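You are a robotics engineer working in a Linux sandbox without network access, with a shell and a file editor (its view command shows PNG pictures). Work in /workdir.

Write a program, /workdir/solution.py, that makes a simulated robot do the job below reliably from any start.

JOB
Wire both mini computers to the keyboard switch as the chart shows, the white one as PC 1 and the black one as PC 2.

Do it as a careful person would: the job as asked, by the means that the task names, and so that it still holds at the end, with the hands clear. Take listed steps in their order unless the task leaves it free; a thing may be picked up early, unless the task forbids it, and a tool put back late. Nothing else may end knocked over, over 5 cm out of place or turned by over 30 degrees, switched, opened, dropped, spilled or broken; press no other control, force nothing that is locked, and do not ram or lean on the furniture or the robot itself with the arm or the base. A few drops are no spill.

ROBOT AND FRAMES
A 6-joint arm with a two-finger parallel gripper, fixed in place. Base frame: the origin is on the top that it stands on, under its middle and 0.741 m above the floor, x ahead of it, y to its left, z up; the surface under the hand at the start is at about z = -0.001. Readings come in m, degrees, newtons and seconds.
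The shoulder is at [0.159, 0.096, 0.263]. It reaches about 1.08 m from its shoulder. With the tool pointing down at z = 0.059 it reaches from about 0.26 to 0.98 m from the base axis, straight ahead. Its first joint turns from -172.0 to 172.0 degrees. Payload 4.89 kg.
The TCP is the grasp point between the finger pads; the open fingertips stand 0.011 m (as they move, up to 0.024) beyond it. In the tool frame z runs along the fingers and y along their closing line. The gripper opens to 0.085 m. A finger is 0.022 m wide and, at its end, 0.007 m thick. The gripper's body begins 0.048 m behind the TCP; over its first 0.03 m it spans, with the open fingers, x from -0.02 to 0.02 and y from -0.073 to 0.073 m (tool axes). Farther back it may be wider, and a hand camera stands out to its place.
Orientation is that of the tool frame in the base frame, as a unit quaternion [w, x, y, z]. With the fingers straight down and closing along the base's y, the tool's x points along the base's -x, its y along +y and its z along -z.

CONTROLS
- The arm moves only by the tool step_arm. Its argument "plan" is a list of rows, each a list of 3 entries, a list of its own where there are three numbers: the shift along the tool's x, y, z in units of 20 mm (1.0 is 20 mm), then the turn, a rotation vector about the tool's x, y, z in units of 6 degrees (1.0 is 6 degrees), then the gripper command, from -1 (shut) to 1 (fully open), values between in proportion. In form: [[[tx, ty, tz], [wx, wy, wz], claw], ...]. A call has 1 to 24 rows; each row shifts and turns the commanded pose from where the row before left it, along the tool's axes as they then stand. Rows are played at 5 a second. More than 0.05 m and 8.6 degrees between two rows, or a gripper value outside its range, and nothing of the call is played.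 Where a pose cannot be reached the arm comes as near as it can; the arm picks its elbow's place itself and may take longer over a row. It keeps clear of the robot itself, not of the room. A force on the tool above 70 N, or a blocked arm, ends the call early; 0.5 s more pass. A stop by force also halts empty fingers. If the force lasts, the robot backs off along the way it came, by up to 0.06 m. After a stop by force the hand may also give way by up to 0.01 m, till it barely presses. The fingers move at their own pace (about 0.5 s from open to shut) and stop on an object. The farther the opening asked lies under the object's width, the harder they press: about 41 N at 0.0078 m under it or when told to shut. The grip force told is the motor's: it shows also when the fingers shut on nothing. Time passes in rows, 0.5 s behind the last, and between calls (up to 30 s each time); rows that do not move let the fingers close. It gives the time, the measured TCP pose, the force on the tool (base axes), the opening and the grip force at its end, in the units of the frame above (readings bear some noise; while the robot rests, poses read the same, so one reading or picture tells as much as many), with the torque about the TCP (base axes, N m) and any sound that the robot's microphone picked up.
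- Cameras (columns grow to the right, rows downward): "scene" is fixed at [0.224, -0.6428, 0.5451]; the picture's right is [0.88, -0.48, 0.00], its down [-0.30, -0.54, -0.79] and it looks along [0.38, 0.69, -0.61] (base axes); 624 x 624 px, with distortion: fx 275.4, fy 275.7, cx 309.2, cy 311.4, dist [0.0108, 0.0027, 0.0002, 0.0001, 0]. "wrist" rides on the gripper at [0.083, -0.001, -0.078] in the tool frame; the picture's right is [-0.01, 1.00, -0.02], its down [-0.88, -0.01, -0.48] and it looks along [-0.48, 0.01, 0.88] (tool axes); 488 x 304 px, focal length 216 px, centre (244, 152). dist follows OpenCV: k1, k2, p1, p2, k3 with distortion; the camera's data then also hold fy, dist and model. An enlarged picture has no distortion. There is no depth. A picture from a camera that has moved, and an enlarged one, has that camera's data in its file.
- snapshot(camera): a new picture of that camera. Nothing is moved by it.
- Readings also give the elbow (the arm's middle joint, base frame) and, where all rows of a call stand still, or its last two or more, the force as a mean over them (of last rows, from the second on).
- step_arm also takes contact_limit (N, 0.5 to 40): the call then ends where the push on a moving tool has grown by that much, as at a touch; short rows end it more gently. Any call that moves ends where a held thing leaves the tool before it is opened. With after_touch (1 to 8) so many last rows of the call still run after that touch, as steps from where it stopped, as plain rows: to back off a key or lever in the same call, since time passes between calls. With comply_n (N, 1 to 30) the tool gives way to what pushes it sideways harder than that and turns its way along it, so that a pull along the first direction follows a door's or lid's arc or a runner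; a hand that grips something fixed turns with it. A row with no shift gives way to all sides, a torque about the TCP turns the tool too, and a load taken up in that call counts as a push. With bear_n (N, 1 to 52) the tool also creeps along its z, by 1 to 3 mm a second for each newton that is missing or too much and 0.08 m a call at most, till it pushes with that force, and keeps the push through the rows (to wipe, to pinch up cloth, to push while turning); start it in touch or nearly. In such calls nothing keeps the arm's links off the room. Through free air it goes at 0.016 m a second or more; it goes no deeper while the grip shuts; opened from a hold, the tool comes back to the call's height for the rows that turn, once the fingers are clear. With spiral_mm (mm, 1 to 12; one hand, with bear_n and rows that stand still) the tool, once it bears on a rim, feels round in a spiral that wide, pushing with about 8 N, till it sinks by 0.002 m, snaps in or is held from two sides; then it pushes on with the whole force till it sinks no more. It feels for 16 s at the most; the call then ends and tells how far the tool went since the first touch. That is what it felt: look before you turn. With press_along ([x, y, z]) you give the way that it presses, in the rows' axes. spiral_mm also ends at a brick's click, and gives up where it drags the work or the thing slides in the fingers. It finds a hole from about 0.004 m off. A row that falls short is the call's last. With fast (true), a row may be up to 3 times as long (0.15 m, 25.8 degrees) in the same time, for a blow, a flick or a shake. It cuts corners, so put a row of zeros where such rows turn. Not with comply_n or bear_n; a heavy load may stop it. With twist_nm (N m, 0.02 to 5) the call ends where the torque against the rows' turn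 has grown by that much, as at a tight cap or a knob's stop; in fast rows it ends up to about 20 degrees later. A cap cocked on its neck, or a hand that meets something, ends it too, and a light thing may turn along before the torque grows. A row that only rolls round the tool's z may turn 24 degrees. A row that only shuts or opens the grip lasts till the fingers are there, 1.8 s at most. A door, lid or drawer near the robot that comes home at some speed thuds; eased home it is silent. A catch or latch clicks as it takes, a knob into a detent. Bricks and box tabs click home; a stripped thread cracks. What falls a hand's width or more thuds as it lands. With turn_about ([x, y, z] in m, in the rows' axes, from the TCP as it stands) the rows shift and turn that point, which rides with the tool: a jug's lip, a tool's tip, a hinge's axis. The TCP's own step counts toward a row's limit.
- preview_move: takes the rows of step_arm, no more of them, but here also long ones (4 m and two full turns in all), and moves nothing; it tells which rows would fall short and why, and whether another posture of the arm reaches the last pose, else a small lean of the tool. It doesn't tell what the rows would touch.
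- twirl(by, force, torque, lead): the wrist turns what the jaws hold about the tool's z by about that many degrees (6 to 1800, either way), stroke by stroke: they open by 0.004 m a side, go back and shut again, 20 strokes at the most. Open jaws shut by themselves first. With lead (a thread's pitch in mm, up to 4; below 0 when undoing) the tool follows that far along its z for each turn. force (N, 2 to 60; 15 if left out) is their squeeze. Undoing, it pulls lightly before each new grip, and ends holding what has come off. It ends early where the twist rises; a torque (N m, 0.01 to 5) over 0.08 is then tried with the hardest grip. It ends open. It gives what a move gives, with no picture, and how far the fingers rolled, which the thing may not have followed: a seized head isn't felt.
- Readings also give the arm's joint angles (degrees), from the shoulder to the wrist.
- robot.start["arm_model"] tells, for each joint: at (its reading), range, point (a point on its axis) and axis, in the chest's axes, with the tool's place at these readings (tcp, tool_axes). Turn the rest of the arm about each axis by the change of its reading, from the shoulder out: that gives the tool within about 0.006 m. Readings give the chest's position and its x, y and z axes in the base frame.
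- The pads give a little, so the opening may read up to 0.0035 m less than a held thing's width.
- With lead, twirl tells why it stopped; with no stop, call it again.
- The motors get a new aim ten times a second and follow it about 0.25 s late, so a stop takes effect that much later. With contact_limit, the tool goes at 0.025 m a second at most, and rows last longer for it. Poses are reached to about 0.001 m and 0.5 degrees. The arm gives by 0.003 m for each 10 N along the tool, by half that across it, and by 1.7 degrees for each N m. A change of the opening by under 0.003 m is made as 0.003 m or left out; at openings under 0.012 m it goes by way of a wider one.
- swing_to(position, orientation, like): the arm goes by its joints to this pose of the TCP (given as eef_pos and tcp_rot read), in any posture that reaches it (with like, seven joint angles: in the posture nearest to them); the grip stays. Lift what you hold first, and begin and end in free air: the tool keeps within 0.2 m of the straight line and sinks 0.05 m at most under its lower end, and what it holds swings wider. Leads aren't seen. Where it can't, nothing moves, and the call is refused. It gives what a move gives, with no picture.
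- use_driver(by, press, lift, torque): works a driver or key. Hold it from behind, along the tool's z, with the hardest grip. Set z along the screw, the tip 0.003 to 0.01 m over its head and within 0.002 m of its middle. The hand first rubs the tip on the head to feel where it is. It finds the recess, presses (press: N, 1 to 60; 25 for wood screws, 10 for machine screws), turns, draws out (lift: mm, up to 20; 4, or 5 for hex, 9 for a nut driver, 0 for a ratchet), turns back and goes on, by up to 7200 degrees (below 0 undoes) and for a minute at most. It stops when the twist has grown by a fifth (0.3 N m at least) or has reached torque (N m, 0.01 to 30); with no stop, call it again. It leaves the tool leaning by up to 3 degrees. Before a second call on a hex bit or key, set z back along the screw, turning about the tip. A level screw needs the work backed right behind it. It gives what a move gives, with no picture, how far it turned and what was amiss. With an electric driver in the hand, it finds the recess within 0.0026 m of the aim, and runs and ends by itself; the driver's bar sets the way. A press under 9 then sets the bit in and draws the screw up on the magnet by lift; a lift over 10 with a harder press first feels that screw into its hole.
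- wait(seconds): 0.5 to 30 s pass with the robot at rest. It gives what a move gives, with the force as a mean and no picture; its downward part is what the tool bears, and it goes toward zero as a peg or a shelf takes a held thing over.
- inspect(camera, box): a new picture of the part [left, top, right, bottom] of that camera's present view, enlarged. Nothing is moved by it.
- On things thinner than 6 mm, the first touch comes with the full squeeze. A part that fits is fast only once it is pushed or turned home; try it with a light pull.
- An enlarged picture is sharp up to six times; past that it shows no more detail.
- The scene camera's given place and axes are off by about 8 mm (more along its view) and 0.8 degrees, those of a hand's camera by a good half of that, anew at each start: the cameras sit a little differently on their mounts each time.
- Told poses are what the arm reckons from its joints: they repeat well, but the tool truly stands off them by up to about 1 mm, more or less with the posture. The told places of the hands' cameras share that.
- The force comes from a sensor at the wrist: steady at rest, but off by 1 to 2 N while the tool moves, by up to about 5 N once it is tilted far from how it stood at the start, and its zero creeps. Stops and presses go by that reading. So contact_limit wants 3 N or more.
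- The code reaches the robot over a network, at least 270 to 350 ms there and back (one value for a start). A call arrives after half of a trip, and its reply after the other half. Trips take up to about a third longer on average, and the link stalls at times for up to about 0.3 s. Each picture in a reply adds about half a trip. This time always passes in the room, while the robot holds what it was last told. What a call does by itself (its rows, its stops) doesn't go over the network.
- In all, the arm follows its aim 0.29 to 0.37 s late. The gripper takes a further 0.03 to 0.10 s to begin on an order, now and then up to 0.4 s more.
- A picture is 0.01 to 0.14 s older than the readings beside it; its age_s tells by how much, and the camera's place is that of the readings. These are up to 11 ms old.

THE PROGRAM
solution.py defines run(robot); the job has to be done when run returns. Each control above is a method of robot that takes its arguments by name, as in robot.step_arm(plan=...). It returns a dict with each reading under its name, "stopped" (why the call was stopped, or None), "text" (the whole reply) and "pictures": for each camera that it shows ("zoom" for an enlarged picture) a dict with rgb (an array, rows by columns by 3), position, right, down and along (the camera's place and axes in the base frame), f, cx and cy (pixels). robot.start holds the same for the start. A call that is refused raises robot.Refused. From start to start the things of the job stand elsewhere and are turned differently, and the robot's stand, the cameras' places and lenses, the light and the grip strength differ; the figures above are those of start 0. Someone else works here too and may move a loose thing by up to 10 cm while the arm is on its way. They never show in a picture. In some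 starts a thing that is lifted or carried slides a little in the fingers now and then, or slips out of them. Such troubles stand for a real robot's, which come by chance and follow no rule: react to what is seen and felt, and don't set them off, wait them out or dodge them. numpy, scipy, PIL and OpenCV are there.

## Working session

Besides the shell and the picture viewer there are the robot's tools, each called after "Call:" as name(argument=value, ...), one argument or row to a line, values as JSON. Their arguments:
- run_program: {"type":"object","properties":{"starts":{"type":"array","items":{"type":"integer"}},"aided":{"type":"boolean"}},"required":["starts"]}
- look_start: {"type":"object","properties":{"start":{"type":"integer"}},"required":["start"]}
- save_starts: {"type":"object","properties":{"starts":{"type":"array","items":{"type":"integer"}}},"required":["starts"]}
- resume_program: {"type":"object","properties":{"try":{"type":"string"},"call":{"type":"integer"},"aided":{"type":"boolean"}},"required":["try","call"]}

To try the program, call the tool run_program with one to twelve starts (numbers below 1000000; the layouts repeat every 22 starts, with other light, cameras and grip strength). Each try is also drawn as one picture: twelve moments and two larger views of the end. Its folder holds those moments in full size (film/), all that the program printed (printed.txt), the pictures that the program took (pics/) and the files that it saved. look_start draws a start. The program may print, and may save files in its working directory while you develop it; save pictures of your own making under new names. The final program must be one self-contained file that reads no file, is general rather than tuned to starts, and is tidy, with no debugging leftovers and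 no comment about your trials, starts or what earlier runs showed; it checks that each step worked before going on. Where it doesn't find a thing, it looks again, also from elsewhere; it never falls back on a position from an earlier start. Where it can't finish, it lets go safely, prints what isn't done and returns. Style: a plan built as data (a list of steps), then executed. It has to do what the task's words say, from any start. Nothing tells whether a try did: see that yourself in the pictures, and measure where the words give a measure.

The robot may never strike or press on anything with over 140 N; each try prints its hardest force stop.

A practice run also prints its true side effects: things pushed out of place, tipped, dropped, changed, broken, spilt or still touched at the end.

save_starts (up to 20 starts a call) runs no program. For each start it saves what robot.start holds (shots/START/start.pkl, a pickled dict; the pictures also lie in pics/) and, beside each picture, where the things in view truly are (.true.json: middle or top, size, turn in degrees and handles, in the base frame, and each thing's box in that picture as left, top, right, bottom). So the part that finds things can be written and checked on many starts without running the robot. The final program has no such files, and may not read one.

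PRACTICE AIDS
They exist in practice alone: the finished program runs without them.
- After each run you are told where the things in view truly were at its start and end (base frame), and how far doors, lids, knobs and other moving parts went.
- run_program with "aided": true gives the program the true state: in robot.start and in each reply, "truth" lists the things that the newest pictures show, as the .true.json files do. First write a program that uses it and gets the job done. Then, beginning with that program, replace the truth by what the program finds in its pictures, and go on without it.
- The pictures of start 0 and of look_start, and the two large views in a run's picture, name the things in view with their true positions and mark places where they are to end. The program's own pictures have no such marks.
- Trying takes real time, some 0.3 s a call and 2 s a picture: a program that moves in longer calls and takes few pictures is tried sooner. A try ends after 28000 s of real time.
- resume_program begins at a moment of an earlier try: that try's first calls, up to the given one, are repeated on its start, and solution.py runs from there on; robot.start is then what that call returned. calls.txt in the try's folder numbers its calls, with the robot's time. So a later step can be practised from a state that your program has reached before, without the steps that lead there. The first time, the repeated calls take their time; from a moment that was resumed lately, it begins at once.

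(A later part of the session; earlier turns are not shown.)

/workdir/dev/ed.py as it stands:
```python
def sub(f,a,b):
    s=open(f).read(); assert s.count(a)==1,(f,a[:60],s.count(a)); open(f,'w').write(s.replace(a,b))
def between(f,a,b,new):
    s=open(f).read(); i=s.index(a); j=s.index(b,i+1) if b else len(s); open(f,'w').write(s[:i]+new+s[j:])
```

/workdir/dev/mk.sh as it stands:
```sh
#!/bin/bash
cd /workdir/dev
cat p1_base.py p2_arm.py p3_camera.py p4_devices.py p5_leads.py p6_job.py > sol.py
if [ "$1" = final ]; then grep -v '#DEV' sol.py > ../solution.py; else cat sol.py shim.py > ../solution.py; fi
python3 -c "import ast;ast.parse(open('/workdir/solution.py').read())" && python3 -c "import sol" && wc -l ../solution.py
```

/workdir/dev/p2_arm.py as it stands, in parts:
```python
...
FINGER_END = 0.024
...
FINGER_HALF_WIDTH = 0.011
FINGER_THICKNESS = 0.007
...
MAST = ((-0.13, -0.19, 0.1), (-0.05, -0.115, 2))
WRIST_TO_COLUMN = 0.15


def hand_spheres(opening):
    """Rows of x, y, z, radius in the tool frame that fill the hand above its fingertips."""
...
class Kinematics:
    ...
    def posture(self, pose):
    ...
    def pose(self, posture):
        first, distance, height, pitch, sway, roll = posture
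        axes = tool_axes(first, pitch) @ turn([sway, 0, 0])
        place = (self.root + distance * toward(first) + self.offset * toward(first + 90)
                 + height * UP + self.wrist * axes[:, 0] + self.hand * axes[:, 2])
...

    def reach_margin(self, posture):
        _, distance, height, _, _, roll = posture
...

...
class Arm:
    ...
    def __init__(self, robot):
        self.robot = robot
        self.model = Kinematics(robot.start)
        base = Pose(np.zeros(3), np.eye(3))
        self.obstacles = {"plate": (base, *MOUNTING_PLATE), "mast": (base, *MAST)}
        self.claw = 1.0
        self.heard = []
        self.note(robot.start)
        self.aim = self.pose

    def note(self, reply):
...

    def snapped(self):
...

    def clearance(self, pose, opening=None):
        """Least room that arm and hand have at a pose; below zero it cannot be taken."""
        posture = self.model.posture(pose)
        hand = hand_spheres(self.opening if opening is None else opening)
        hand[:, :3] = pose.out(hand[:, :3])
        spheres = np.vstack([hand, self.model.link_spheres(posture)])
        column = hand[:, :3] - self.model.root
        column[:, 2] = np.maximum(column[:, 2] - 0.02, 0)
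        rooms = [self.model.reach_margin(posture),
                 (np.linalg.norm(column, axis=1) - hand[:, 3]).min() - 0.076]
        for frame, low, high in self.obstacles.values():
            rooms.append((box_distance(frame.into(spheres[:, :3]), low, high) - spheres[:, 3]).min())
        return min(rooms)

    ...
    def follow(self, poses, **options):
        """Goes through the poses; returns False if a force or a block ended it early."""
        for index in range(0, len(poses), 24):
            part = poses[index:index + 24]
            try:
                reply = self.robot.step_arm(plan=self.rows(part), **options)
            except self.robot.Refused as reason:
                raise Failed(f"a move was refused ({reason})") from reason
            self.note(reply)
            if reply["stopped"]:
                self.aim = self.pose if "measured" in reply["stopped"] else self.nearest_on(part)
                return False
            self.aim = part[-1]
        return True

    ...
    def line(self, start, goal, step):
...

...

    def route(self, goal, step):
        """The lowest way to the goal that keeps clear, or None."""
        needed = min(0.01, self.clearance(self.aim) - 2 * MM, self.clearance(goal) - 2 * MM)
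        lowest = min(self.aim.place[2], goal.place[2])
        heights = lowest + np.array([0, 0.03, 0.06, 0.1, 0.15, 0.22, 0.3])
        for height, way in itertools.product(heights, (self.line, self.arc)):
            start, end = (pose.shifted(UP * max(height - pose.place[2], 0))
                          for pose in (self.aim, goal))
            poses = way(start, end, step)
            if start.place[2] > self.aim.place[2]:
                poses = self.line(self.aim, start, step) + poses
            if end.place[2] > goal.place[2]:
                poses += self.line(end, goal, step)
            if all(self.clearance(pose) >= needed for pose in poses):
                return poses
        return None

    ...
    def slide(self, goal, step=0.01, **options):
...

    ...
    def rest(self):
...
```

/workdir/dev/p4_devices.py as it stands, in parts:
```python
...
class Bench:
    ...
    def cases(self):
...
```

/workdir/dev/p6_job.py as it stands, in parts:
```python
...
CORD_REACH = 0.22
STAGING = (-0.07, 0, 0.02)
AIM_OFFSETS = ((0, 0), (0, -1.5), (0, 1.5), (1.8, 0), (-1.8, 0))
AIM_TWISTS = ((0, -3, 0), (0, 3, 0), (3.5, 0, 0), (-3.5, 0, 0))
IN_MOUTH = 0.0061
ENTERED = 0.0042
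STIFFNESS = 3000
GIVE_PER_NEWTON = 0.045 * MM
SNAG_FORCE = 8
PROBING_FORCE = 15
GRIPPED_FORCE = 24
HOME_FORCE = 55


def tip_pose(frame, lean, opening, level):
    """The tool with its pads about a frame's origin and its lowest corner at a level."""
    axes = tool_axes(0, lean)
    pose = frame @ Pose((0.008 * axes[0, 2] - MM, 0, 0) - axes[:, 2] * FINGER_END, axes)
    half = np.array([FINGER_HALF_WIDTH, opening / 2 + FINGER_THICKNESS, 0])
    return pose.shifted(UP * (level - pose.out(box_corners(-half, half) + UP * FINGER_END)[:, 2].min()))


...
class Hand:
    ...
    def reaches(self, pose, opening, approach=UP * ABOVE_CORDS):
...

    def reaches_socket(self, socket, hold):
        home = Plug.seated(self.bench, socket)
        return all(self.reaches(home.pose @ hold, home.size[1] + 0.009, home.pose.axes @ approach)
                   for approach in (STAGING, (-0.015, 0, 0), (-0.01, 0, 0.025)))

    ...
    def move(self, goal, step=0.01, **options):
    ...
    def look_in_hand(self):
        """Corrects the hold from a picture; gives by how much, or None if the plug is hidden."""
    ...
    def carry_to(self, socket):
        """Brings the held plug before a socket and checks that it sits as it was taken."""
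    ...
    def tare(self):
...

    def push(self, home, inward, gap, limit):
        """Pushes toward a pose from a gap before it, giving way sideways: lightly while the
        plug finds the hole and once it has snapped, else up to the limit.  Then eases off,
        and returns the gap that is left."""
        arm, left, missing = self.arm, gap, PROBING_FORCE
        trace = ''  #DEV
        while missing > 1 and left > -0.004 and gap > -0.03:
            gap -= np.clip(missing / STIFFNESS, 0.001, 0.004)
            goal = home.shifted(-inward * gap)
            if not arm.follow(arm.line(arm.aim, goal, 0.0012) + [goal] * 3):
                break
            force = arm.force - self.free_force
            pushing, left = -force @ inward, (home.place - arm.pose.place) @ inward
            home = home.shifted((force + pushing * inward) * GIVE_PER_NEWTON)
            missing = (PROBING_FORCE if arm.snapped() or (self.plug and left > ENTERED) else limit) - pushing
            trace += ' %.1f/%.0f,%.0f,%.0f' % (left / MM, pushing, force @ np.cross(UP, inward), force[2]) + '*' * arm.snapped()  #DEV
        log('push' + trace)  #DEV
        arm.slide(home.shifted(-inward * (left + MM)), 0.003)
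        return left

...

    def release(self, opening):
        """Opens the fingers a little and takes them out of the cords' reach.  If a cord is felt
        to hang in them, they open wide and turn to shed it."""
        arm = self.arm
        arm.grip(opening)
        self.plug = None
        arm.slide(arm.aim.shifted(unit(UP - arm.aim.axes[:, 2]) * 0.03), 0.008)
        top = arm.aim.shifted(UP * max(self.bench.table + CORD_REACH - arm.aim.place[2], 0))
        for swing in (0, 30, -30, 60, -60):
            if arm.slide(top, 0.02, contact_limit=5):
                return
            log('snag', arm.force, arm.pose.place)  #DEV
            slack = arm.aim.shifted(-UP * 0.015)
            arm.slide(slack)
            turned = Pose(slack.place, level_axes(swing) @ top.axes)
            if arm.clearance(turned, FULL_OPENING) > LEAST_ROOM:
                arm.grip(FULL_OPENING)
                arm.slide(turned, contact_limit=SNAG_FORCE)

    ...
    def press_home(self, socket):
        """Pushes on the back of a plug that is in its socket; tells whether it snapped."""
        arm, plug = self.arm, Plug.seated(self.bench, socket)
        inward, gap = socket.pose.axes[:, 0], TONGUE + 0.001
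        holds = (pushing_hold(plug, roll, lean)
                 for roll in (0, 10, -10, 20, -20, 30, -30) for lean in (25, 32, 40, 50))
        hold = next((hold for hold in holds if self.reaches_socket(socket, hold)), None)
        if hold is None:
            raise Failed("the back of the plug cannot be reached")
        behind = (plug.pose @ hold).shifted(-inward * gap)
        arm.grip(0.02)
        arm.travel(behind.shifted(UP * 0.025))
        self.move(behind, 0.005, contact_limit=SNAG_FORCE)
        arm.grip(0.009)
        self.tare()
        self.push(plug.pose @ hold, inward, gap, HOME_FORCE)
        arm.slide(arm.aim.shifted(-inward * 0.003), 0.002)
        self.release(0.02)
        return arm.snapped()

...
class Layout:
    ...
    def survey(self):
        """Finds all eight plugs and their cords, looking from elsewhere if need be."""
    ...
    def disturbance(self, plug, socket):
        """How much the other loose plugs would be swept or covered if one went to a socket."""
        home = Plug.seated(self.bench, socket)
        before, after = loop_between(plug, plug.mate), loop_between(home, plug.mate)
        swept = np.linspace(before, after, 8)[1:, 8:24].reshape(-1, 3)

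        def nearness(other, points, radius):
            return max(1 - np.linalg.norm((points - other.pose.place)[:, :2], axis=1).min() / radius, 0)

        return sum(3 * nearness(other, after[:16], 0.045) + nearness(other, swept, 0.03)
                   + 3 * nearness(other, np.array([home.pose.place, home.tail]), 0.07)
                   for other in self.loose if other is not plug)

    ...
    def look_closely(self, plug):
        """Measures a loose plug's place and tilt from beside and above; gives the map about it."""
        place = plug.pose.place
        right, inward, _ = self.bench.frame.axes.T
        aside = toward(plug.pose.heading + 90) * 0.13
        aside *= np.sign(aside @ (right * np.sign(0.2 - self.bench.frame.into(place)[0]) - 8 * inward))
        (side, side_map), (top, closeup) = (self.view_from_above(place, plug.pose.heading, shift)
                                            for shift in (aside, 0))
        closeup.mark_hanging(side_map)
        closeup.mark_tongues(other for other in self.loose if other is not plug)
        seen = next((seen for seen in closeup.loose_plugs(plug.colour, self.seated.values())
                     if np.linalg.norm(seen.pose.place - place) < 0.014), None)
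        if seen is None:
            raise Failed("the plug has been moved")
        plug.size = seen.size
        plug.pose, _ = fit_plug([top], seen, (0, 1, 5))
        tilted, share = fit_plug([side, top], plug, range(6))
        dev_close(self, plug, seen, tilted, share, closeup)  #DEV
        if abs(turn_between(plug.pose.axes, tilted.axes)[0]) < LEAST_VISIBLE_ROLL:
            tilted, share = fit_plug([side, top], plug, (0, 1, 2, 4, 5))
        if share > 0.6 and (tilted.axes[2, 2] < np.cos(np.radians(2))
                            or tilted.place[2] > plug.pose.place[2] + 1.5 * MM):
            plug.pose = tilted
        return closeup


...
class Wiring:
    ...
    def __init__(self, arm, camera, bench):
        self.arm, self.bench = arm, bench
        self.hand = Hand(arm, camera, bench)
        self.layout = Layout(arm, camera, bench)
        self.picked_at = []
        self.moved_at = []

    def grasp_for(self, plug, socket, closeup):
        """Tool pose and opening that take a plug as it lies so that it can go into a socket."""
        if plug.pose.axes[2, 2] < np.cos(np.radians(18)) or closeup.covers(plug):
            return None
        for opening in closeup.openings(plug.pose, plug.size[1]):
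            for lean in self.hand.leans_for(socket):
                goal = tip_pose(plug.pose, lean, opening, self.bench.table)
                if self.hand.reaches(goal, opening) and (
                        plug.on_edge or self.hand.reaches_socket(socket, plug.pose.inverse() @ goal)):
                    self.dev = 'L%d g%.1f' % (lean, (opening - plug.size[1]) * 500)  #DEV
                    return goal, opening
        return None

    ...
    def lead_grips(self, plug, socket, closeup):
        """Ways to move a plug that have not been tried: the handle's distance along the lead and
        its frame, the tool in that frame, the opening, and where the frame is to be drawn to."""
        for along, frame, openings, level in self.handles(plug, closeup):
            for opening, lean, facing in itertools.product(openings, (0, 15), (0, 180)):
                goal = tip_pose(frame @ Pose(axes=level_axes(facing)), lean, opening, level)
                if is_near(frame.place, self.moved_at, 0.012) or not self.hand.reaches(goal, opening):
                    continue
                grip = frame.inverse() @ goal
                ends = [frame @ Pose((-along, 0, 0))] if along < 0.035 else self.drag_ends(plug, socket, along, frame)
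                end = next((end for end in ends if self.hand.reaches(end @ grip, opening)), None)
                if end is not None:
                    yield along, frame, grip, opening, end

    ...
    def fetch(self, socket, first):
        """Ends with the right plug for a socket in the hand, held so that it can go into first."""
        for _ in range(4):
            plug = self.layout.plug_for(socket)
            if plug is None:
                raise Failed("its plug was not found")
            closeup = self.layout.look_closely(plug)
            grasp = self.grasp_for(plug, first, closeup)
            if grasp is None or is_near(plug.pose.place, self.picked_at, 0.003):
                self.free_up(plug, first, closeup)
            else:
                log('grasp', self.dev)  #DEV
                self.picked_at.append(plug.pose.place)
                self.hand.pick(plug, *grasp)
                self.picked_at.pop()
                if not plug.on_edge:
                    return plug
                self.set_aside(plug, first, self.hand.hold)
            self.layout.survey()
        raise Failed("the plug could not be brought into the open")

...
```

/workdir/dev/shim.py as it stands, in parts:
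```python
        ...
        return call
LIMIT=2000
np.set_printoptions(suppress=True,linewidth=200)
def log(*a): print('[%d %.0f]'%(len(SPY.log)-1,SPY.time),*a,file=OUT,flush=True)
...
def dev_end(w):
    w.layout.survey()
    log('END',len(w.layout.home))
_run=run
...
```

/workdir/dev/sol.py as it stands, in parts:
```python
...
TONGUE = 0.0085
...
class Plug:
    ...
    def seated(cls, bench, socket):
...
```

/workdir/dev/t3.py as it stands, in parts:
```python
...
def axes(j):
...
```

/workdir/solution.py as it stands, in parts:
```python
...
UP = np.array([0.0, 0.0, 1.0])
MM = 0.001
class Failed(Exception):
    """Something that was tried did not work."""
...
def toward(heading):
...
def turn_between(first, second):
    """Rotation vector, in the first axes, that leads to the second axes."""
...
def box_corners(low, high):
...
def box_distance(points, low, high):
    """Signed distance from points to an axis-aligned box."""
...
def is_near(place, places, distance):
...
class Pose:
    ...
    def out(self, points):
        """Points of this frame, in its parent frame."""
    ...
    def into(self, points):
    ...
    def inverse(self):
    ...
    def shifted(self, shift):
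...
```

```bash
cd /workdir/dev; grep -n "def obstacles" -A14 p4_devices.py; grep -n "def cases" -A12 p4_devices.py; cat > q.py <<'E'
from ed import *
f='p2_arm.py'
sub(f,'''        self.heard = []
        self.note(robot.start)''','''        self.heard = []
        self.barred = []
        self.note(robot.start)''')
sub(f,'''        rooms = [self.model.reach_margin(posture),
                 (np.linalg.norm(column, axis=1) - hand[:, 3]).min() - 0.076]
''','''        shoulder = hand[:, :3] - self.model.root - self.model.offset * toward(posture[0] + 90)
        rooms = [(np.linalg.norm(offsets, axis=1) - hand[:, 3]).min() - radius
                 for offsets, radius in ((column, COLUMN_RADIUS), (shoulder, SHOULDER_RADIUS))]
        rooms.append(self.model.reach_margin(posture))
        rooms += [np.linalg.norm(pose.place - other.place) - 0.01
                  + np.linalg.norm(turn_between(pose.axes, other.axes)) * 0.004 for other in self.barred]
''')
sub(f,'WRIST_TO_COLUMN = 0.15\n','WRIST_TO_COLUMN = 0.15\nCOLUMN_RADIUS = 0.076\nSHOULDER_RADIUS = 0.085\n')
sub(f,'''returns False if a force or a block ended it early."""''','''returns False if a force, a block or the reach ended it early."""''')
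sub(f,'''            if reply["stopped"]:
''','''            if "out of reach" in reply["text"]:
                self.rest()
                self.aim = self.pose
                self.barred.append(self.pose)
                log('short', reply["text"][-100:])  #DEV
                return False
            if reply["stopped"]:
''')
f='p6_job.py'
sub(f,'''AIM_TWISTS = ((0, -3, 0), (0, 3, 0), (3.5, 0, 0), (-3.5, 0, 0))
IN_MOUTH = 0.0061
ENTERED = 0.0042
''','''IN_MOUTH = 0.0065
ENTERED = 0.003
''')
sub(f,'''PROBING_FORCE = 15
GRIPPED_FORCE = 24
HOME_FORCE = 55
''','''SNAPPED_FORCE = 14
PROBING_FORCE = 20
HOME_FORCE = 55
''')
sub(f,'''def tip_pose(frame, lean, opening, level):''','''def tip_corners(opening):
    half = np.array([FINGER_HALF_WIDTH, opening / 2 + FINGER_THICKNESS, 0])
    return box_corners(-half, half) + UP * FINGER_END


def tip_pose(frame, lean, opening, level):''')
sub(f,'''- MM, 0, 0) - axes[:, 2] * FINGER_END, axes)
    half = np.array([FINGER_HALF_WIDTH, opening / 2 + FINGER_THICKNESS, 0])
    return pose.shifted(UP * (level - pose.out(box_corners(-half, half) + UP * FINGER_END)[:, 2].min()))''','''- 0.0025, 0, 0) - axes[:, 2] * FINGER_END, axes)
    return pose.shifted(UP * (level - pose.out(tip_corners(opening))[:, 2].min()))''')
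sub(f,'''    def reaches_socket(self, socket, hold):''','''    def reaches_down(self, pose, opening):
        """Whether the hand can come down on a pose, with its fingertips passing the cases."""
        tips = self.bench.frame.into(pose.out(tip_corners(opening)))[:, :2]
        return (all(box_distance(tips, low[:2], high[:2]).min() > 0.002 for low, high in self.bench.cases())
                and self.reaches(pose, opening))

    def reaches_socket(self, socket, hold):''')
between(f,'    def push(self, home','    def release(self','''    def push(self, home, inward, gap):
        """Pushes toward a pose from a gap before it, giving way sideways: firmly once the plug
        has found the hole and until it snaps.  Then eases off, and gives the gap that is left."""
        arm, left, missing = self.arm, gap, PROBING_FORCE
        trace = ''  #DEV
        while missing > 1 and left > -0.003 and gap > -0.03:
            gap -= np.clip(missing / STIFFNESS, 0.001, 0.004 if left > IN_MOUTH else 0.0025)
            goal = home.shifted(-inward * gap)
            if not arm.follow(arm.line(arm.aim, goal, 0.0012) + [goal] * 3):
                break
            force = arm.force - self.free_force
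            pushing, left = -force @ inward, (home.place - arm.pose.place) @ inward
            home = home.shifted((force + pushing * inward) * GIVE_PER_NEWTON)
            wanted = PROBING_FORCE if self.plug and left > IN_MOUTH else HOME_FORCE
            missing = (SNAPPED_FORCE if arm.snapped() else wanted) - pushing
            trace += ' %.1f/%.0f,%.0f,%.0f' % (left / MM, pushing, force @ np.cross(UP, inward), force[2]) + '*' * arm.snapped()  #DEV
        log('push' + trace)  #DEV
        arm.slide(home.shifted(-inward * (left + 0.5 * MM)), 0.003)
        return left

    def insert(self, socket):
        """Puts the held plug into a socket, feeling for the hole; tells whether it snapped."""
        arm, inward = self.arm, socket.pose.axes[:, 0]
        self.carry_to(socket)
        home = Plug.seated(self.bench, socket).pose @ self.hold
        left = gap = TONGUE + 0.002
        for offset in AIM_OFFSETS:
            aim = home.shifted(socket.pose.axes @ (0, *offset) * MM)
            for before in (gap + 0.005, gap):
                self.move(aim.shifted(-inward * before), 0.007)
            self.tare()
            if abs(arm.opening - self.held_width) > 0.5 * MM:
                break
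            left = self.push(aim, inward, gap)
            log('at', np.round(Plug.seated(self.bench, socket).pose.into((arm.pose @ self.hold.inverse()).place) / MM, 1))  #DEV
            if left < IN_MOUTH:
                break
        if not arm.snapped() and left - (self.look_in_hand() or 0) > ENTERED:
            self.move(arm.aim.shifted(-inward * 0.014), 0.002)
            self.move(home.shifted(socket.pose.axes @ STAGING))
            raise Failed("the plug did not go in")
        self.release(arm.opening + 0.009)
        return arm.snapped()

''')
sub(f,'''        top = arm.aim.shifted(UP * max(self.bench.table + CORD_REACH - arm.aim.place[2], 0))
''','''        rise = UP * max(self.bench.table + CORD_REACH - arm.aim.place[2], 0)
        outward = toward(arm.model.posture(arm.aim)[0])
        tops = (arm.aim.shifted(rise + outward * way) for way in (0, 0.02, 0.04, 0.07, 0.1))
        top = next((top for top in tops if arm.keeps_clear(arm.line(arm.aim, top, 0.02), 0.015)), arm.aim)
''')
sub(f,'self.push(plug.pose @ hold, inward, gap, HOME_FORCE)','self.push(plug.pose @ hold, inward, gap)')
sub(f,'''                if self.hand.reaches(goal, opening) and (''','''                if self.hand.reaches_down(goal, opening) and (''')
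sub(f,'''or not self.hand.reaches(goal, opening):''','''or not self.hand.reaches_down(goal, opening):''')
sub(f,'+ 3 * nearness(other, np.array','+ 5 * nearness(other, np.array')
sub(f,'''"""Measures a loose plug's place and tilt from beside and above; gives the map about it."""''','''"""Measures a loose plug's place and tilt from beside and above.  Gives the map about it,
        and whether the plug could be seen there."""''')
sub(f,'''            raise Failed("the plug has been moved")
''','''            return closeup, False
''')
sub(f,'''            plug.pose = tilted
        return closeup
''','''            plug.pose = tilted
        return closeup, True
''')
sub(f,'''            closeup = self.layout.look_closely(plug)
            grasp = self.grasp_for(plug, first, closeup)
            if grasp is None''','''            closeup, seen = self.layout.look_closely(plug)
            grasp = self.grasp_for(plug, first, closeup) if seen else None
            if not seen and not is_near(plug.pose.place, self.missed_at, 0.01):
                log('missed')  #DEV
                self.missed_at.append(plug.pose.place)
            elif grasp is None''')
sub(f,'''        self.picked_at = []
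''','''        self.missed_at = []
        self.picked_at = []
''')
f='p2_arm.py'
sub(f,'''    def route(self, goal, step):
        """The lowest way to the goal that keeps clear, or None."""
        needed = min(0.01, self.clearance(self.aim) - 2 * MM, self.clearance(goal) - 2 * MM)
''','''    def keeps_clear(self, poses, room):
        """Whether a way has so much room, or at least about as much as the arm has now."""
        needed = min(room, self.clearance(self.aim) - 2 * MM)
        return all(self.clearance(pose) >= needed for pose in poses)

    def route(self, goal, step):
        """The lowest way to the goal that keeps clear, or None."""
        room = min(0.01, self.clearance(goal) - 2 * MM)
''')
sub(f,'''            if all(self.clearance(pose) >= needed for pose in poses):
                return poses''','''            if self.keeps_clear(poses, room):
                return poses''')
sub('shim.py','''    w.layout.survey()
''','')
E
python3 q.py; ./mk.sh; sed -i 's/^LIMIT=2000/LIMIT=1500/' ../solution.py
```

```text
65:    def obstacles(self):
66-        """The cases, the table, and the room behind them that chart and wall may take."""
67-        boxes = self.cases() + [((-2, -2, -1), (2, 2, 0)), ((-2, 0.32, 0), (2, 1, 2)),
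68-                                ((-0.3, 0.1, 0), (0.3, 0.4, 0.1)),
69-                                ((-0.3, 0.14, 0), (0.3, 0.4, 0.2)),
70-                                ((-0.3, 0.19, 0), (0.3, 0.4, 0.29))]
71-        return {index: (self.frame, *box) for index, box in enumerate(boxes)}
72-
73-    def fit(self, nominal, measured):
74-        """Takes the level frame and the scale that suit measured points of the switch."""
75-        model, seen = ((points[:, 0] + 1j * points[:, 1]) for points in (nominal * MM, measured))
76-        model = model - model.mean()
77-        factor = np.vdot(model, seen - seen.mean()) / np.vdot(model, model)
78-        axes = level_axes(np.angle(factor, deg=True))
79-        self.scale = abs(factor)
61:    def cases(self):
62-        return [self.frame.into(self.at(COMPUTER_CASE if side else SWITCH_CASE, side))
63-                for side in self.middles]
64-
65-    def obstacles(self):
66-        """The cases, the table, and the room behind them that chart and wall may take."""
67-        boxes = self.cases() + [((-2, -2, -1), (2, 2, 0)), ((-2, 0.32, 0), (2, 1, 2)),
68-                                ((-0.3, 0.1, 0), (0.3, 0.4, 0.1)),
69-                                ((-0.3, 0.14, 0), (0.3, 0.4, 0.2)),
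70-                                ((-0.3, 0.19, 0), (0.3, 0.4, 0.29))]
71-        return {index: (self.frame, *box) for index, box in enumerate(boxes)}
72-
73-    def fit(self, nominal, measured):
1832 ../solution.py
```

Call:
run_program(
  starts=[0,2,3,4,5,6,7,9],
  aided=true,
)

```text
start 0: the program ran to its end; ended at 877 s after 473 calls; force stops 0; side effects: none; picture: runs/026_start0/film.png
truly, at the start (base frame, m): red video lead middle [0.207, -0.296, 0.001]; red video plug middle [0.273, -0.165, 0.005], turned -43.0 degrees; red video plug middle [0.301, -0.269, 0.005], turned -14.0 degrees; blue usb lead middle [0.373, -0.242, 0.001]; blue usb plug middle [0.328, -0.122, 0.004], turned 10.0 degrees; blue usb plug middle [0.418, -0.127, 0.004], turned -16.0 degrees; red video lead middle [0.542, -0.248, 0.003]; red video plug middle [0.505, -0.127, 0.005], turned -12.0 degrees; red video plug middle [0.59, -0.138, 0.005], turned 4.0 degrees; blue usb lead middle [0.638, -0.323, 0.001]; blue usb plug middle [0.584, -0.196, 0.004], turned 12.0 degrees; blue usb plug middle [0.731, -0.224, 0.004], turned -26.0 degrees; wiring chart middle [0.471, 0.137, 0.13], turned -3.0 degrees
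truly, at the end (base frame, m): red video lead middle [0.284, -0.214, 0.017]; red video plug middle [0.206, -0.098, 0.036], turned -3.0 degrees; red video plug middle [0.39, -0.109, 0.036], turned -3.0 degrees; blue usb lead middle [0.339, -0.216, 0.017]; blue usb plug middle [0.251, -0.1, 0.036], turned -3.0 degrees; blue usb plug middle [0.433, -0.111, 0.036], turned -3.0 degrees; red video lead middle [0.58, -0.23, 0.018]; red video plug middle [0.493, -0.115, 0.036], turned -3.0 degrees; red video plug middle [0.675, -0.125, 0.036], turned -3.0 degrees; blue usb lead middle [0.624, -0.233, 0.017]; blue usb plug middle [0.536, -0.117, 0.036], turned -3.0 degrees; blue usb plug middle [0.72, -0.127, 0.036], turned -3.0 degrees; wiring chart middle [0.471, 0.137, 0.13], turned -3.0 degrees
the video socket of PC 2: the plug slid in the fingers
Done: all eight plugs are home.
real 740 cpu 41

start 2: the program ran to its end; ended at 745 s after 418 calls; force stops 0; side effects: none; picture: runs/026_start2/film.png
truly, at the start (base frame, m): red video lead middle [0.197, -0.303, 0.002]; red video plug middle [0.216, -0.187, 0.006], turned -23.0 degrees; red video plug middle [0.288, -0.21, 0.006], turned -41.0 degrees; blue usb lead middle [0.405, -0.189, 0.002]; blue usb plug middle [0.45, -0.081, 0.005], turned -53.0 degrees; blue usb plug middle [0.487, -0.102, 0.005], turned -29.0 degrees; red video lead middle [0.633, -0.181, 0.002]; red video plug middle [0.537, -0.127, 0.006], turned 4.0 degrees; red video plug middle [0.62, -0.034, 0.006], turned 24.0 degrees; blue usb lead middle [0.769, -0.173, 0.002]; blue usb plug middle [0.693, -0.08, 0.005], turned 13.0 degrees; blue usb plug middle [0.827, -0.036, 0.005], turned -20.0 degrees
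truly, at the end (base frame, m): red video lead middle [0.33, -0.152, 0.018]; red video plug middle [0.239, -0.041, 0.038], turned 3.0 degrees; red video plug middle [0.422, -0.041, 0.038], turned 0.0 degrees; blue usb lead middle [0.38, -0.151, 0.02]; blue usb plug middle [0.284, -0.04, 0.038], turned 0.0 degrees; blue usb plug middle [0.466, -0.04, 0.038], turned 0.0 degrees; red video lead middle [0.62, -0.151, 0.018]; red video plug middle [0.527, -0.04, 0.038], turned 0.0 degrees; red video plug middle [0.708, -0.039, 0.038], turned 0.0 degrees; blue usb lead middle [0.665, -0.15, 0.019]; blue usb plug middle [0.57, -0.039, 0.038], turned 0.0 degrees; blue usb plug middle [0.754, -0.038, 0.038], turned 0.0 degrees; wiring chart middle [0.531, 0.204, 0.125], turned 2.0 degrees
Done: all eight plugs are home.
real 610 cpu 41

start 3: the program ran to its end; ended at 797 s after 416 calls; force stops 0; side effects: none; picture: runs/026_start3/film.png
truly, at the start (base frame, m): red video lead middle [0.277, 0.302, -0.005]; red video plug middle [0.184, 0.2, -0.002], turned 126.0 degrees; red video plug middle [0.15, 0.342, -0.002], turned 88.0 degrees; blue usb lead middle [0.298, 0.452, -0.005]; blue usb plug middle [0.18, 0.396, -0.003], turned 94.0 degrees; blue usb plug middle [0.185, 0.501, -0.003], turned 97.0 degrees; red video lead middle [0.219, 0.686, -0.005]; red video plug middle [0.16, 0.592, -0.002], turned 133.0 degrees; red video plug middle [0.11, 0.617, -0.002], turned 130.0 degrees; blue usb lead middle [0.159, 0.872, -0.005]; blue usb plug middle [0.13, 0.738, -0.003], turned 161.0 degrees; blue usb plug middle [0.067, 0.807, -0.003], turned 163.0 degrees; wiring chart middle [-0.155, 0.468, 0.129], turned 93.0 degrees
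truly, at the end (base frame, m): red video lead middle [0.197, 0.329, 0.01]; red video plug middle [0.089, 0.234, 0.03], turned 92.0 degrees; red video plug middle [0.084, 0.418, 0.029], turned 91.0 degrees; blue usb lead middle [0.195, 0.368, 0.011]; blue usb plug middle [0.086, 0.279, 0.029], turned 92.0 degrees; blue usb plug middle [0.082, 0.461, 0.03], turned 91.0 degrees; red video lead middle [0.19, 0.613, 0.01]; red video plug middle [0.081, 0.521, 0.029], turned 91.0 degrees; red video plug middle [0.076, 0.703, 0.029], turned 91.0 degrees; blue usb lead middle [0.188, 0.653, 0.012]; blue usb plug middle [0.079, 0.564, 0.029], turned 91.0 degrees; blue usb plug middle [0.074, 0.748, 0.029], turned 91.0 degrees; wiring chart middle [-0.155, 0.468, 0.129], turned 93.0 degrees
Done: all eight plugs are home.
real 671 cpu 37

start 4: the program ran to its end; ended at 960 s after 505 calls; force stops 0; side effects: none; picture: runs/026_start4/film.png
truly, at the start (base frame, m): red video lead middle [0.38, -0.346, 0.002]; red video plug middle [0.298, -0.227, 0.005], turned 41.0 degrees; red video plug middle [0.378, -0.258, 0.005], turned 46.0 degrees; blue usb lead middle [0.439, -0.199, 0.002]; blue usb plug middle [0.368, -0.091, 0.004], turned 27.0 degrees; blue usb plug middle [0.417, -0.09, 0.004], turned 28.0 degrees; red video lead middle [0.557, -0.211, 0.002]; red video plug middle [0.528, -0.116, 0.005], turned -31.0 degrees; red video plug middle [0.56, -0.082, 0.005], turned 10.0 degrees; blue usb lead middle [0.718, -0.138, 0.002]; blue usb plug middle [0.705, -0.035, 0.004], turned -26.0 degrees; blue usb plug middle [0.793, -0.018, 0.004], turned -22.0 degrees
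truly, at the end (base frame, m): red video lead middle [0.333, -0.166, 0.019]; red video plug middle [0.236, -0.064, 0.037], turned 5.0 degrees; red video plug middle [0.419, -0.047, 0.038], turned 5.0 degrees; blue usb lead middle [0.385, -0.161, 0.018]; blue usb plug middle [0.281, -0.059, 0.037], turned 6.0 degrees; blue usb plug middle [0.463, -0.042, 0.037], turned 5.0 degrees; red video lead middle [0.634, -0.137, 0.019]; red video plug middle [0.523, -0.038, 0.037], turned 6.0 degrees; red video plug middle [0.704, -0.02, 0.038], turned 5.0 degrees; blue usb lead middle [0.669, -0.134, 0.018]; blue usb plug middle [0.566, -0.032, 0.037], turned 6.0 degrees; blue usb plug middle [0.749, -0.014, 0.037], turned 5.0 degrees
the video socket of PC 1: the plug slid in the fingers
Done: all eight plugs are home.
real 781 cpu 51

start 5: the program ran to its end; ended at 797 s after 446 calls; force stops 0; side effects: none; picture: runs/026_start5/film.png
truly, at the start (base frame, m): red video lead middle [0.344, 0.037, -0.002]; red video plug middle [0.234, 0.079, 0.002], turned 19.0 degrees; red video plug middle [0.279, 0.145, 0.002], turned 59.0 degrees; blue usb lead middle [0.515, 0.252, -0.002]; blue usb plug middle [0.376, 0.217, 0.001], turned 108.0 degrees; blue usb plug middle [0.431, 0.276, 0.001], turned 131.0 degrees; red video lead middle [0.594, 0.343, -0.002]; red video plug middle [0.472, 0.366, 0.002], turned 62.0 degrees; red video plug middle [0.505, 0.43, 0.002], turned 62.0 degrees; blue usb lead middle [0.658, 0.33, -0.001]; blue usb plug middle [0.531, 0.373, 0.001], turned 63.0 degrees; blue usb plug middle [0.638, 0.464, 0.001], turned 17.0 degrees; wiring chart middle [0.188, 0.445, 0.13], turned 39.0 degrees
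truly, at the end (base frame, m): red video lead middle [0.346, 0.125, 0.015]; red video plug middle [0.199, 0.139, 0.035], turned 44.0 degrees; red video plug middle [0.331, 0.265, 0.035], turned 44.0 degrees; blue usb lead middle [0.372, 0.15, 0.015]; blue usb plug middle [0.233, 0.172, 0.034], turned 44.0 degrees; blue usb plug middle [0.363, 0.296, 0.035], turned 44.0 degrees; red video lead middle [0.549, 0.319, 0.015]; red video plug middle [0.409, 0.339, 0.035], turned 44.0 degrees; red video plug middle [0.539, 0.464, 0.035], turned 44.0 degrees; blue usb lead middle [0.585, 0.354, 0.016]; blue usb plug middle [0.441, 0.371, 0.035], turned 44.0 degrees; blue usb plug middle [0.572, 0.497, 0.035], turned 44.0 degrees
Done: all eight plugs are home.
real 657 cpu 45

start 6: the program ran to its end; ended at 848 s after 440 calls; force stops 0; side effects: none; picture: runs/026_start6/film.png
truly, at the start (base frame, m): red video lead middle [0.397, 0.102, -0.007]; red video plug middle [0.273, 0.107, -0.003], turned 100.0 degrees; red video plug middle [0.324, 0.211, -0.003], turned 44.0 degrees; blue usb lead middle [0.514, 0.126, -0.007]; blue usb plug middle [0.399, 0.173, -0.004], turned 51.0 degrees; blue usb plug middle [0.444, 0.229, -0.004], turned 51.0 degrees; red video lead middle [0.497, 0.196, -0.004]; red video plug middle [0.517, 0.318, -0.003], turned -28.0 degrees; red video plug middle [0.543, 0.301, -0.003], turned -14.0 degrees; blue usb lead middle [0.723, 0.479, -0.007]; blue usb plug middle [0.59, 0.452, -0.004], turned 81.0 degrees; blue usb plug middle [0.629, 0.496, -0.004], turned 124.0 degrees; wiring chart middle [0.222, 0.483, 0.133], turned 39.0 degrees
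truly, at the end (base frame, m): red video lead middle [0.345, 0.119, 0.008]; red video plug middle [0.21, 0.152, 0.03], turned 40.0 degrees; red video plug middle [0.35, 0.267, 0.029], turned 39.0 degrees; blue usb lead middle [0.386, 0.153, 0.01]; blue usb plug middle [0.245, 0.183, 0.03], turned 40.0 degrees; blue usb plug middle [0.384, 0.297, 0.03], turned 40.0 degrees; red video lead middle [0.574, 0.307, 0.01]; red video plug middle [0.433, 0.336, 0.03], turned 40.0 degrees; red video plug middle [0.572, 0.451, 0.03], turned 39.0 degrees; blue usb lead middle [0.606, 0.335, 0.01]; blue usb plug middle [0.467, 0.366, 0.03], turned 40.0 degrees; blue usb plug middle [0.607, 0.482, 0.03], turned 40.0 degrees
Done: all eight plugs are home.
real 719 cpu 44

start 7: the program ran to its end; ended at 870 s after 479 calls; force stops 2, the hardest at 71 N; side effects: none; picture: runs/026_start7/film.png
truly, at the start (base frame, m): red video lead middle [0.316, 0.325, -0.002]; red video plug middle [0.264, 0.219, 0.002], turned 163.0 degrees; red video plug middle [0.184, 0.3, 0.002], turned 107.0 degrees; blue usb lead middle [0.218, 0.392, -0.002]; blue usb plug middle [0.081, 0.37, 0.001], turned 90.0 degrees; blue usb plug middle [0.128, 0.476, 0.001], turned 67.0 degrees; red video lead middle [0.224, 0.638, -0.002]; red video plug middle [0.156, 0.576, 0.002], turned 93.0 degrees; red video plug middle [0.085, 0.6, 0.002], turned 119.0 degrees; blue usb lead middle [0.281, 0.791, -0.002]; blue usb plug middle [0.186, 0.701, 0.001], turned 110.0 degrees; blue usb plug middle [0.164, 0.78, 0.001], turned 115.0 degrees
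truly, at the end (base frame, m): red video lead middle [0.211, 0.313, 0.014]; red video plug middle [0.103, 0.224, 0.034], turned 93.0 degrees; red video plug middle [0.096, 0.407, 0.035], turned 92.0 degrees; blue usb lead middle [0.209, 0.367, 0.014]; blue usb plug middle [0.1, 0.271, 0.034], turned 92.0 degrees; blue usb plug middle [0.094, 0.451, 0.034], turned 92.0 degrees; red video lead middle [0.201, 0.607, 0.015]; red video plug middle [0.093, 0.513, 0.034], turned 93.0 degrees; red video plug middle [0.085, 0.694, 0.035], turned 92.0 degrees; blue usb lead middle [0.198, 0.656, 0.015]; blue usb plug middle [0.09, 0.558, 0.035], turned 92.0 degrees; blue usb plug middle [0.084, 0.739, 0.034], turned 91.0 degrees; wiring chart middle [-0.146, 0.562, 0.123], turned 90.0 degrees
Done: all eight plugs are home.
real 733 cpu 42

start 9: the program ran to its end; ended at 745 s after 415 calls; force stops 0; side effects: none; picture: runs/026_start9/film.png
truly, at the start (base frame, m): red video lead middle [0.223, 0.327, -0.006]; red video plug middle [0.154, 0.222, -0.002], turned 120.0 degrees; red video plug middle [0.1, 0.294, -0.002], turned 129.0 degrees; blue usb lead middle [0.319, 0.397, -0.006]; blue usb plug middle [0.173, 0.419, -0.003], turned 90.0 degrees; blue usb plug middle [0.254, 0.437, -0.003], turned 96.0 degrees; red video lead middle [0.254, 0.645, -0.006]; red video plug middle [0.162, 0.573, -0.002], turned 97.0 degrees; red video plug middle [0.118, 0.664, -0.002], turned 107.0 degrees; blue usb lead middle [0.192, 0.855, -0.006]; blue usb plug middle [0.103, 0.765, -0.003], turned 126.0 degrees; blue usb plug middle [0.083, 0.815, -0.003], turned 122.0 degrees
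truly, at the end (base frame, m): red video lead middle [0.203, 0.362, 0.01]; red video plug middle [0.095, 0.266, 0.029], turned 94.0 degrees; red video plug middle [0.088, 0.449, 0.03], turned 92.0 degrees; blue usb lead middle [0.2, 0.406, 0.009]; blue usb plug middle [0.092, 0.311, 0.029], turned 92.0 degrees; blue usb plug middle [0.086, 0.493, 0.03], turned 92.0 degrees; red video lead middle [0.193, 0.643, 0.009]; red video plug middle [0.085, 0.554, 0.03], turned 92.0 degrees; red video plug middle [0.079, 0.736, 0.029], turned 92.0 degrees; blue usb lead middle [0.191, 0.695, 0.011]; blue usb plug middle [0.083, 0.598, 0.03], turned 92.0 degrees; blue usb plug middle [0.076, 0.781, 0.03], turned 91.0 degrees; wiring chart middle [-0.145, 0.474, 0.125], turned 84.0 degrees
Done: all eight plugs are home.
real 639 cpu 41
```

```bash
cd /workdir/dev; cp p6_job.py /tmp/p6_026.py; ./brief.sh 026_start{0,2,3,4,5,6,7,9} | sed -E 's/ [0-9]\.[0-9]{2} [0-9]\.[0-9]{2} dz [-0-9.]+ \[[^]]*\]( t90)?//g; s/ g6.0//; s/^[0-9]+\/[0-9]+s //; s/ \| G[-0-9.]+\([-0-9.]+\)//g' | cut -c1-300
```

```text
# 026_start0

video white: C71[-0.187 -0.076] -39 L28 h0.60 h0.09 P-0.5/9*@-0.5,0.2 <101 heard: pop> h0.59 h-0.28 P-1.1/7*@0.1,-0.6 G0.4(0.5)
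video PC 2: C134[0.043 -0.025] -9 L12 h0.00? h1.08 <145 aside [0.045 -0.077]> <150 !! the plug slid in the fingers>
USB PC 1: C165[-0.044 -0.03] -13 L12 h0.69 h-0.07 P-1.2/10*@-0.,-0.1 G0.6(0.2)
video black: C204[0.128 -0.031] 2 L12 h0.52 h0.63 P-1.1/11*@-0.4,0.4 G0.3(0.3)
USB black: C242[0.274 -0.108] -23 L12 h0.63 h0.19 P0.2/10*@-0.5,0.7 G0.7(-0.1)
video PC 2: C281[0.048 -0.069] 28 L12 h0.43 h-0.27 P-0.9/14*@-0.8,-0.1 G0.4(0.6)
USB PC 2: C318[0.121 -0.085] 14 L12 h0.32 h0.20 P-1.2/15*@-0.7,0.5 G0.6(0.2)
video PC 1: C355[-0.134 -0.17] -19 <355 free up 0 [-0.134 -0.17 -0.134 -0.17]> <363 aside [-0.073 -0.073]> C379[-0.073 -0.069] -4 t89 L12 h0.22t89 h0.31t89 P-1.1/7*@-0.1,-0.4 G0.6(0.7)
USB white: C417[-0.134 -0.03] 13 L28 h0.29 h0.15 P-1.2/10*@-0.4,0.1 G0.4(0.) <473 END 8>
# 026_start2

USB black: C71[0.331 -0.011] -20 L28 h0.41 h-0.06 P0.6/9*@-0.,0.5 G0.5(0.3)
video white: C110[-0.281 -0.16] -23 <110 free up 0.075 [-0.312 -0.226 -0.291 -0.265]> C136[-0.285 -0.191] -2 L40 h-0.03 h0.01 P0.4/14*@-0.1,0.5 G-0.3(-0.2)
video PC 2: C173[0.041 -0.101] 4 L12 h0.17 h0.51 P-1.0/10*@-0.2,-0. G0.5(0.6)
USB PC 2: C211[0.197 -0.056] 6 L12 h0.60 h-0.08 P0.2/9*@-0.2,0.2 G0.6(0.5)
video black: C249[0.124 -0.008] 23 L28 h0.45 h-0.25 P-0.4/12*@-0.2,0.2 G0.1(0.4)
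USB white: C287[-0.046 -0.055] -53 L32 h0.23 h-0.32 P-0.8/11*@-0.2,0.4 G0.5(-0.4)
video PC 1: C325[-0.166 -0.154] -51 L12 h0.19 h-0.04 P-0.6/11*@-0.1,-0.4 G0.3(-0.2)
USB PC 1: C363[-0.011 -0.074] -46 L12 h0.36 h-0.01 P-1.1/9*@-0.4,0.3 G0.3(-0.2) <418 END 8>
# 026_start3

video white: C71[-0.293 -0.11] 35 L32 h0.38 h-0.12 P0.2/19*@-0.1,1.2 G-0.8(-1.3)
USB white: C109[-0.097 -0.109] 3 L12 h0.38 h0.16 P-1.2/18*@0.1,-2.3 G-0.4(-0.3)
video PC 1: C147[-0.148 -0.074] -17 L12 h0.36 h0.04 P-0.5/16*@-0.3,-0.2 G0.2(-0.2)
USB PC 1: C184[-0.001 -0.109] -50 L12 h0.19 h0.35 P-0.8/16*@-0.5,0.2 G0.4(-0.1)
video PC 2: C221[0.099 -0.094] 42 L12 h0.12 h0.11 P-0.7/21*@-0.6,-0.1 G0.3(0.4)
USB PC 2: C259[0.245 -0.068] 70 L12 h0.35 h-0.33 P-0.7/19*@-0.1,0.5 G0.4(0.5)
video black: C297[0.122 -0.041] 2 L12 h0.40 h-0.17 P-0.9/13*@-0.3,0.1 G0.5(0.9)
USB black: C335[0.296 -0.011] -27 <335 free up 0.026 [0.284 -0.034 0.272 -0.057]> <344 aside [0.272 -0.102]> C360[0.281 -0.072] -30 L12 h0.66 h-0.17 P-1.4/20*@-0.,0.1 G0.9(0.9) <416 END 8>
# 026_start4

USB PC 1: C73[-0.08 -0.056] 23 L12 h0.18 h0.08 P-0.4/6*@-0.7,-0.3 G1.(0.2)
video white: C111[-0.212 -0.181] 35 L36 h-0.12 h0.04 P-0.7/16*@-0.4,-0.6 G0.7(0.3)
video PC 1: C149[-0.12 -0.173] -48 L12 h0.16 h1.59t95 <160 aside [-0.074 -0.078]> <165 !! the plug slid in the fingers>
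USB white: C180[-0.129 -0.053] 15 L28 h-0.03 h0.11 P-0.6/7*@-0.3,0.2 G0.8(-0.1)
video PC 1: C219[-0.112 -0.104] -44 t86 L12 h0.76t86 h-0.31 P-0.8/13*@-0.3,-0.1 G0.9(0.5)
USB black: C256[0.301 -0.021] -28 L24 g4.0 h0.37 h-0.09 P-0.7/12*@-0.2,0.2 G0.9(0.1)
video PC 2: C294[0.028 -0.093] -36 L12 h0.35 h0.71t93 P-1.4/25*@-0.8,-0.5 G0.5(-0.8)
USB PC 2: C333[0.213 -0.026] -17 L24 h0.18 h0.49 P-0.1/10*@-0.,-0.3 G0.9(0.)
video black: <372 covered > C372[0.067 -0.052] 25 <372 free up 0.155 [0.112 -0.193 0.059 -0.237]> <398 covered > C398[0.079 -0.084] -7 <398 free up 0.043 [0.074 -0.123 0.063 -0.196]> <424 covered > C424[0.102 -0.148] -50 <424 free up 0.043 [0.07 -0.175 0.046 -0.196]> C450[0.088 -0.164] -63 L12 h0.09
# 026_start5

USB black: C71[0.284 -0.083] -27 L12 h0.15 h0.26 P-0.9/6*@0.4,0.4 G0.8(0.)
USB PC 1: C108[0.004 -0.076] 87 L12 h0.66 h0.22 P-0.7/8*@0.5,0.1 G0.5(0.)
video PC 2: C146[0.096 -0.038] 19 L12 h0.47 h0.06 P-0.5/16*@0.1,0. G0.3(-0.4)
USB PC 2: C183[0.142 -0.074] 15 L12 h0.67 h0.32 P-1.0/12*@-0.1,0.3 G0.4(-0.4)
video black: C221[0.163 -0.014] -1 L12 h0.31 h-0.08 P-0.2/7*@0.5,-0.1 G0.6(-0.)
video white: C259[-0.274 -0.082] -25 <259 free up 0.092 [-0.281 -0.167 -0.286 -0.223]> C285[-0.276 -0.132] -24 L50 h1.11 h-0.40 P-1.5/27*@0.3,0.2 G0.4(-0.)
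video PC 1: C325[-0.196 -0.066] 13 L12 h0.33 h0.78 P-0.6/14*@0.5,0.1 G0.4(0.)
USB white: <362 covered > C362[-0.074 -0.084] 0 <362 free up 0.051 [-0.077 -0.132 -0.044 -0.18]> <365 free up 0.067 [-0.079 -0.148 -0.035 -0.215]> C391[-0.063 -0.156] 25 L36 h0.48 h0.49t93 P-0.8/7*@0.5,0. G0.(-0.7) <446 END 8>
# 026_start6

video white: C71[-0.239 -0.089] 61 L50 h0.50? h0.80 P-1.5/21*@0.3,0.3 G0.5(-0.6)
USB PC 1: C110[-0.029 -0.104] 12 L12 h0.24 h0.24 P-1.5/18*@0.3,0.1 G0.8(-0.5)
video PC 2: C148[0.089 -0.072] -103 t76 <148 free up 0.028 [0.062 -0.066 0.035 -0.06]> <157 aside [0.032 -0.091]> C174[0.05 -0.065] -37 t81 L12 h0.48t81 h0.24 P-1.4/15*@0.3,0.3 G0.7(-0.5)
USB white: C211[-0.101 -0.117] 4 L36 h0.32 h0.10 P-0.9/13*@0.3,0.2 G0.8(-0.1)
video PC 1: C248[-0.135 -0.042] -15 L12 h0.25 h0.20 P-0.8/18*@-0.1,-1.7 G0.2(-1.1)
USB PC 2: C285[0.226 -0.025] 42 L28 h0.54 h0.20 P-1.3/14*@0.4,-0.3 G1.(0.1)
USB black: C322[0.271 -0.023] -11 L12 h0.24 h0.29 P-0.9/16*@0.2,-0.2 G0.4(-0.2)
video black: <360 covered > C360[0.102 -0.107] -38 <360 free up 0.044 [0.077 -0.138 0.023 -0.156]> C386[0.057 -0.135] -57 L12 h0.30 h0.10 P-0.7/16*@-0.2,-0.2 G0.4(-0.8) <440 END 8>
# 026_start7

USB PC 1: C71[-0.007 -0.049] -26 L12 h0.88 h0.00 P-1.0/11*@-0.5,0.3 G0.8(-0.2)
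video PC 2: C110[0.091 -0.08] 1 L12 h0.02 h0.32 P-0.7/19*@-0.3,-0. G0.5(-0.6)
video white: C148[-0.27 -0.176] 71 L32 h-0.29 h0.29t92 P-1.3/37*@-0.4,0.1 G-0.1(-0.3)
USB black: C189[0.295 -0.096] 23 L12 h0.38 h0.11 P0.5/15*@-0.5,0.2 G-0.7(-1.1)
USB PC 2: C226[0.196 -0.098] 18 L12 h0.27 h-0.13 P-0.6/16*@-0.4,0.4 G0.4(-0.2)
video black: C264[0.118 -0.01] 22 L45 h0.12 h0.35t87 P2.6/54@-0.5,1.1 h-0.06t88 G-3.9(-3.5) P-1.5/40* G0.8(0.5)
video PC 1: C331[-0.18 -0.086] -19 L12 h0.22 h0.10 P-0.9/24*@-0.5,-0.4 G0.7(0.4)
USB white: C369[-0.11 0.002] -2 <369 free up 0.051 [-0.11 -0.047 -0.151 -0.112]> C395[-0.148 -0.058] 16 L18 h0.45 h0.00 <411 stopped: stopped in row 5: the force on the tool passed its limit at 71 N (the > P6.7/2 <412 stopped: stopped in row 1: the force on the tool passed its limit at 70 N (the >@0
# 026_start9

video PC 2: C71[0.047 -0.092] 5 L12 h-0.06 h0.36 P0.5/9*@-0.2,-0.1 G0.5(-0.7)
USB PC 1: C109[-0.092 -0.179] 5 L12 h0.54 h-0.13 P0.1/9*@0.1,0.5 G0.6(-0.7)
USB PC 2: C147[0.24 -0.039] 34 L12 h-0.12 h0.35 P1.0/9*@0.3,0.2 G0.6(-1.1)
USB black: C185[0.284 -0.023] -29 L18 h0.59 h0.13 P0.3/10*@0.2,0.6 G0.6(-0.6)
video black: C225[0.139 -0.049] 6 L12 h-0.01 h0.93t95 P-1.0/17*@-0.2,-0.6 G0.2(-1.1)
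video PC 1: C263[-0.23 -0.021] 37 <263 free up 0.027 [-0.214 -0.043 -0.197 -0.065]> <272 aside [-0.179 -0.1]> C288[-0.182 -0.069] 6 L12 h0.43 h-0.01 P-0.4/17*@-0.3,-0.2 G0.3(-0.3)
video white: C325[-0.296 -0.076] 37 L18 h0.07 h0.04 P0.6/14*@-0.,-2.5 G-0.7(-1.5)
USB white: C361[-0.122 -0.074] 23 L12 h0.05 h0.07 P-0.5/17*@0.,-1.8 G0.2(-1.) <415 END 8>
```

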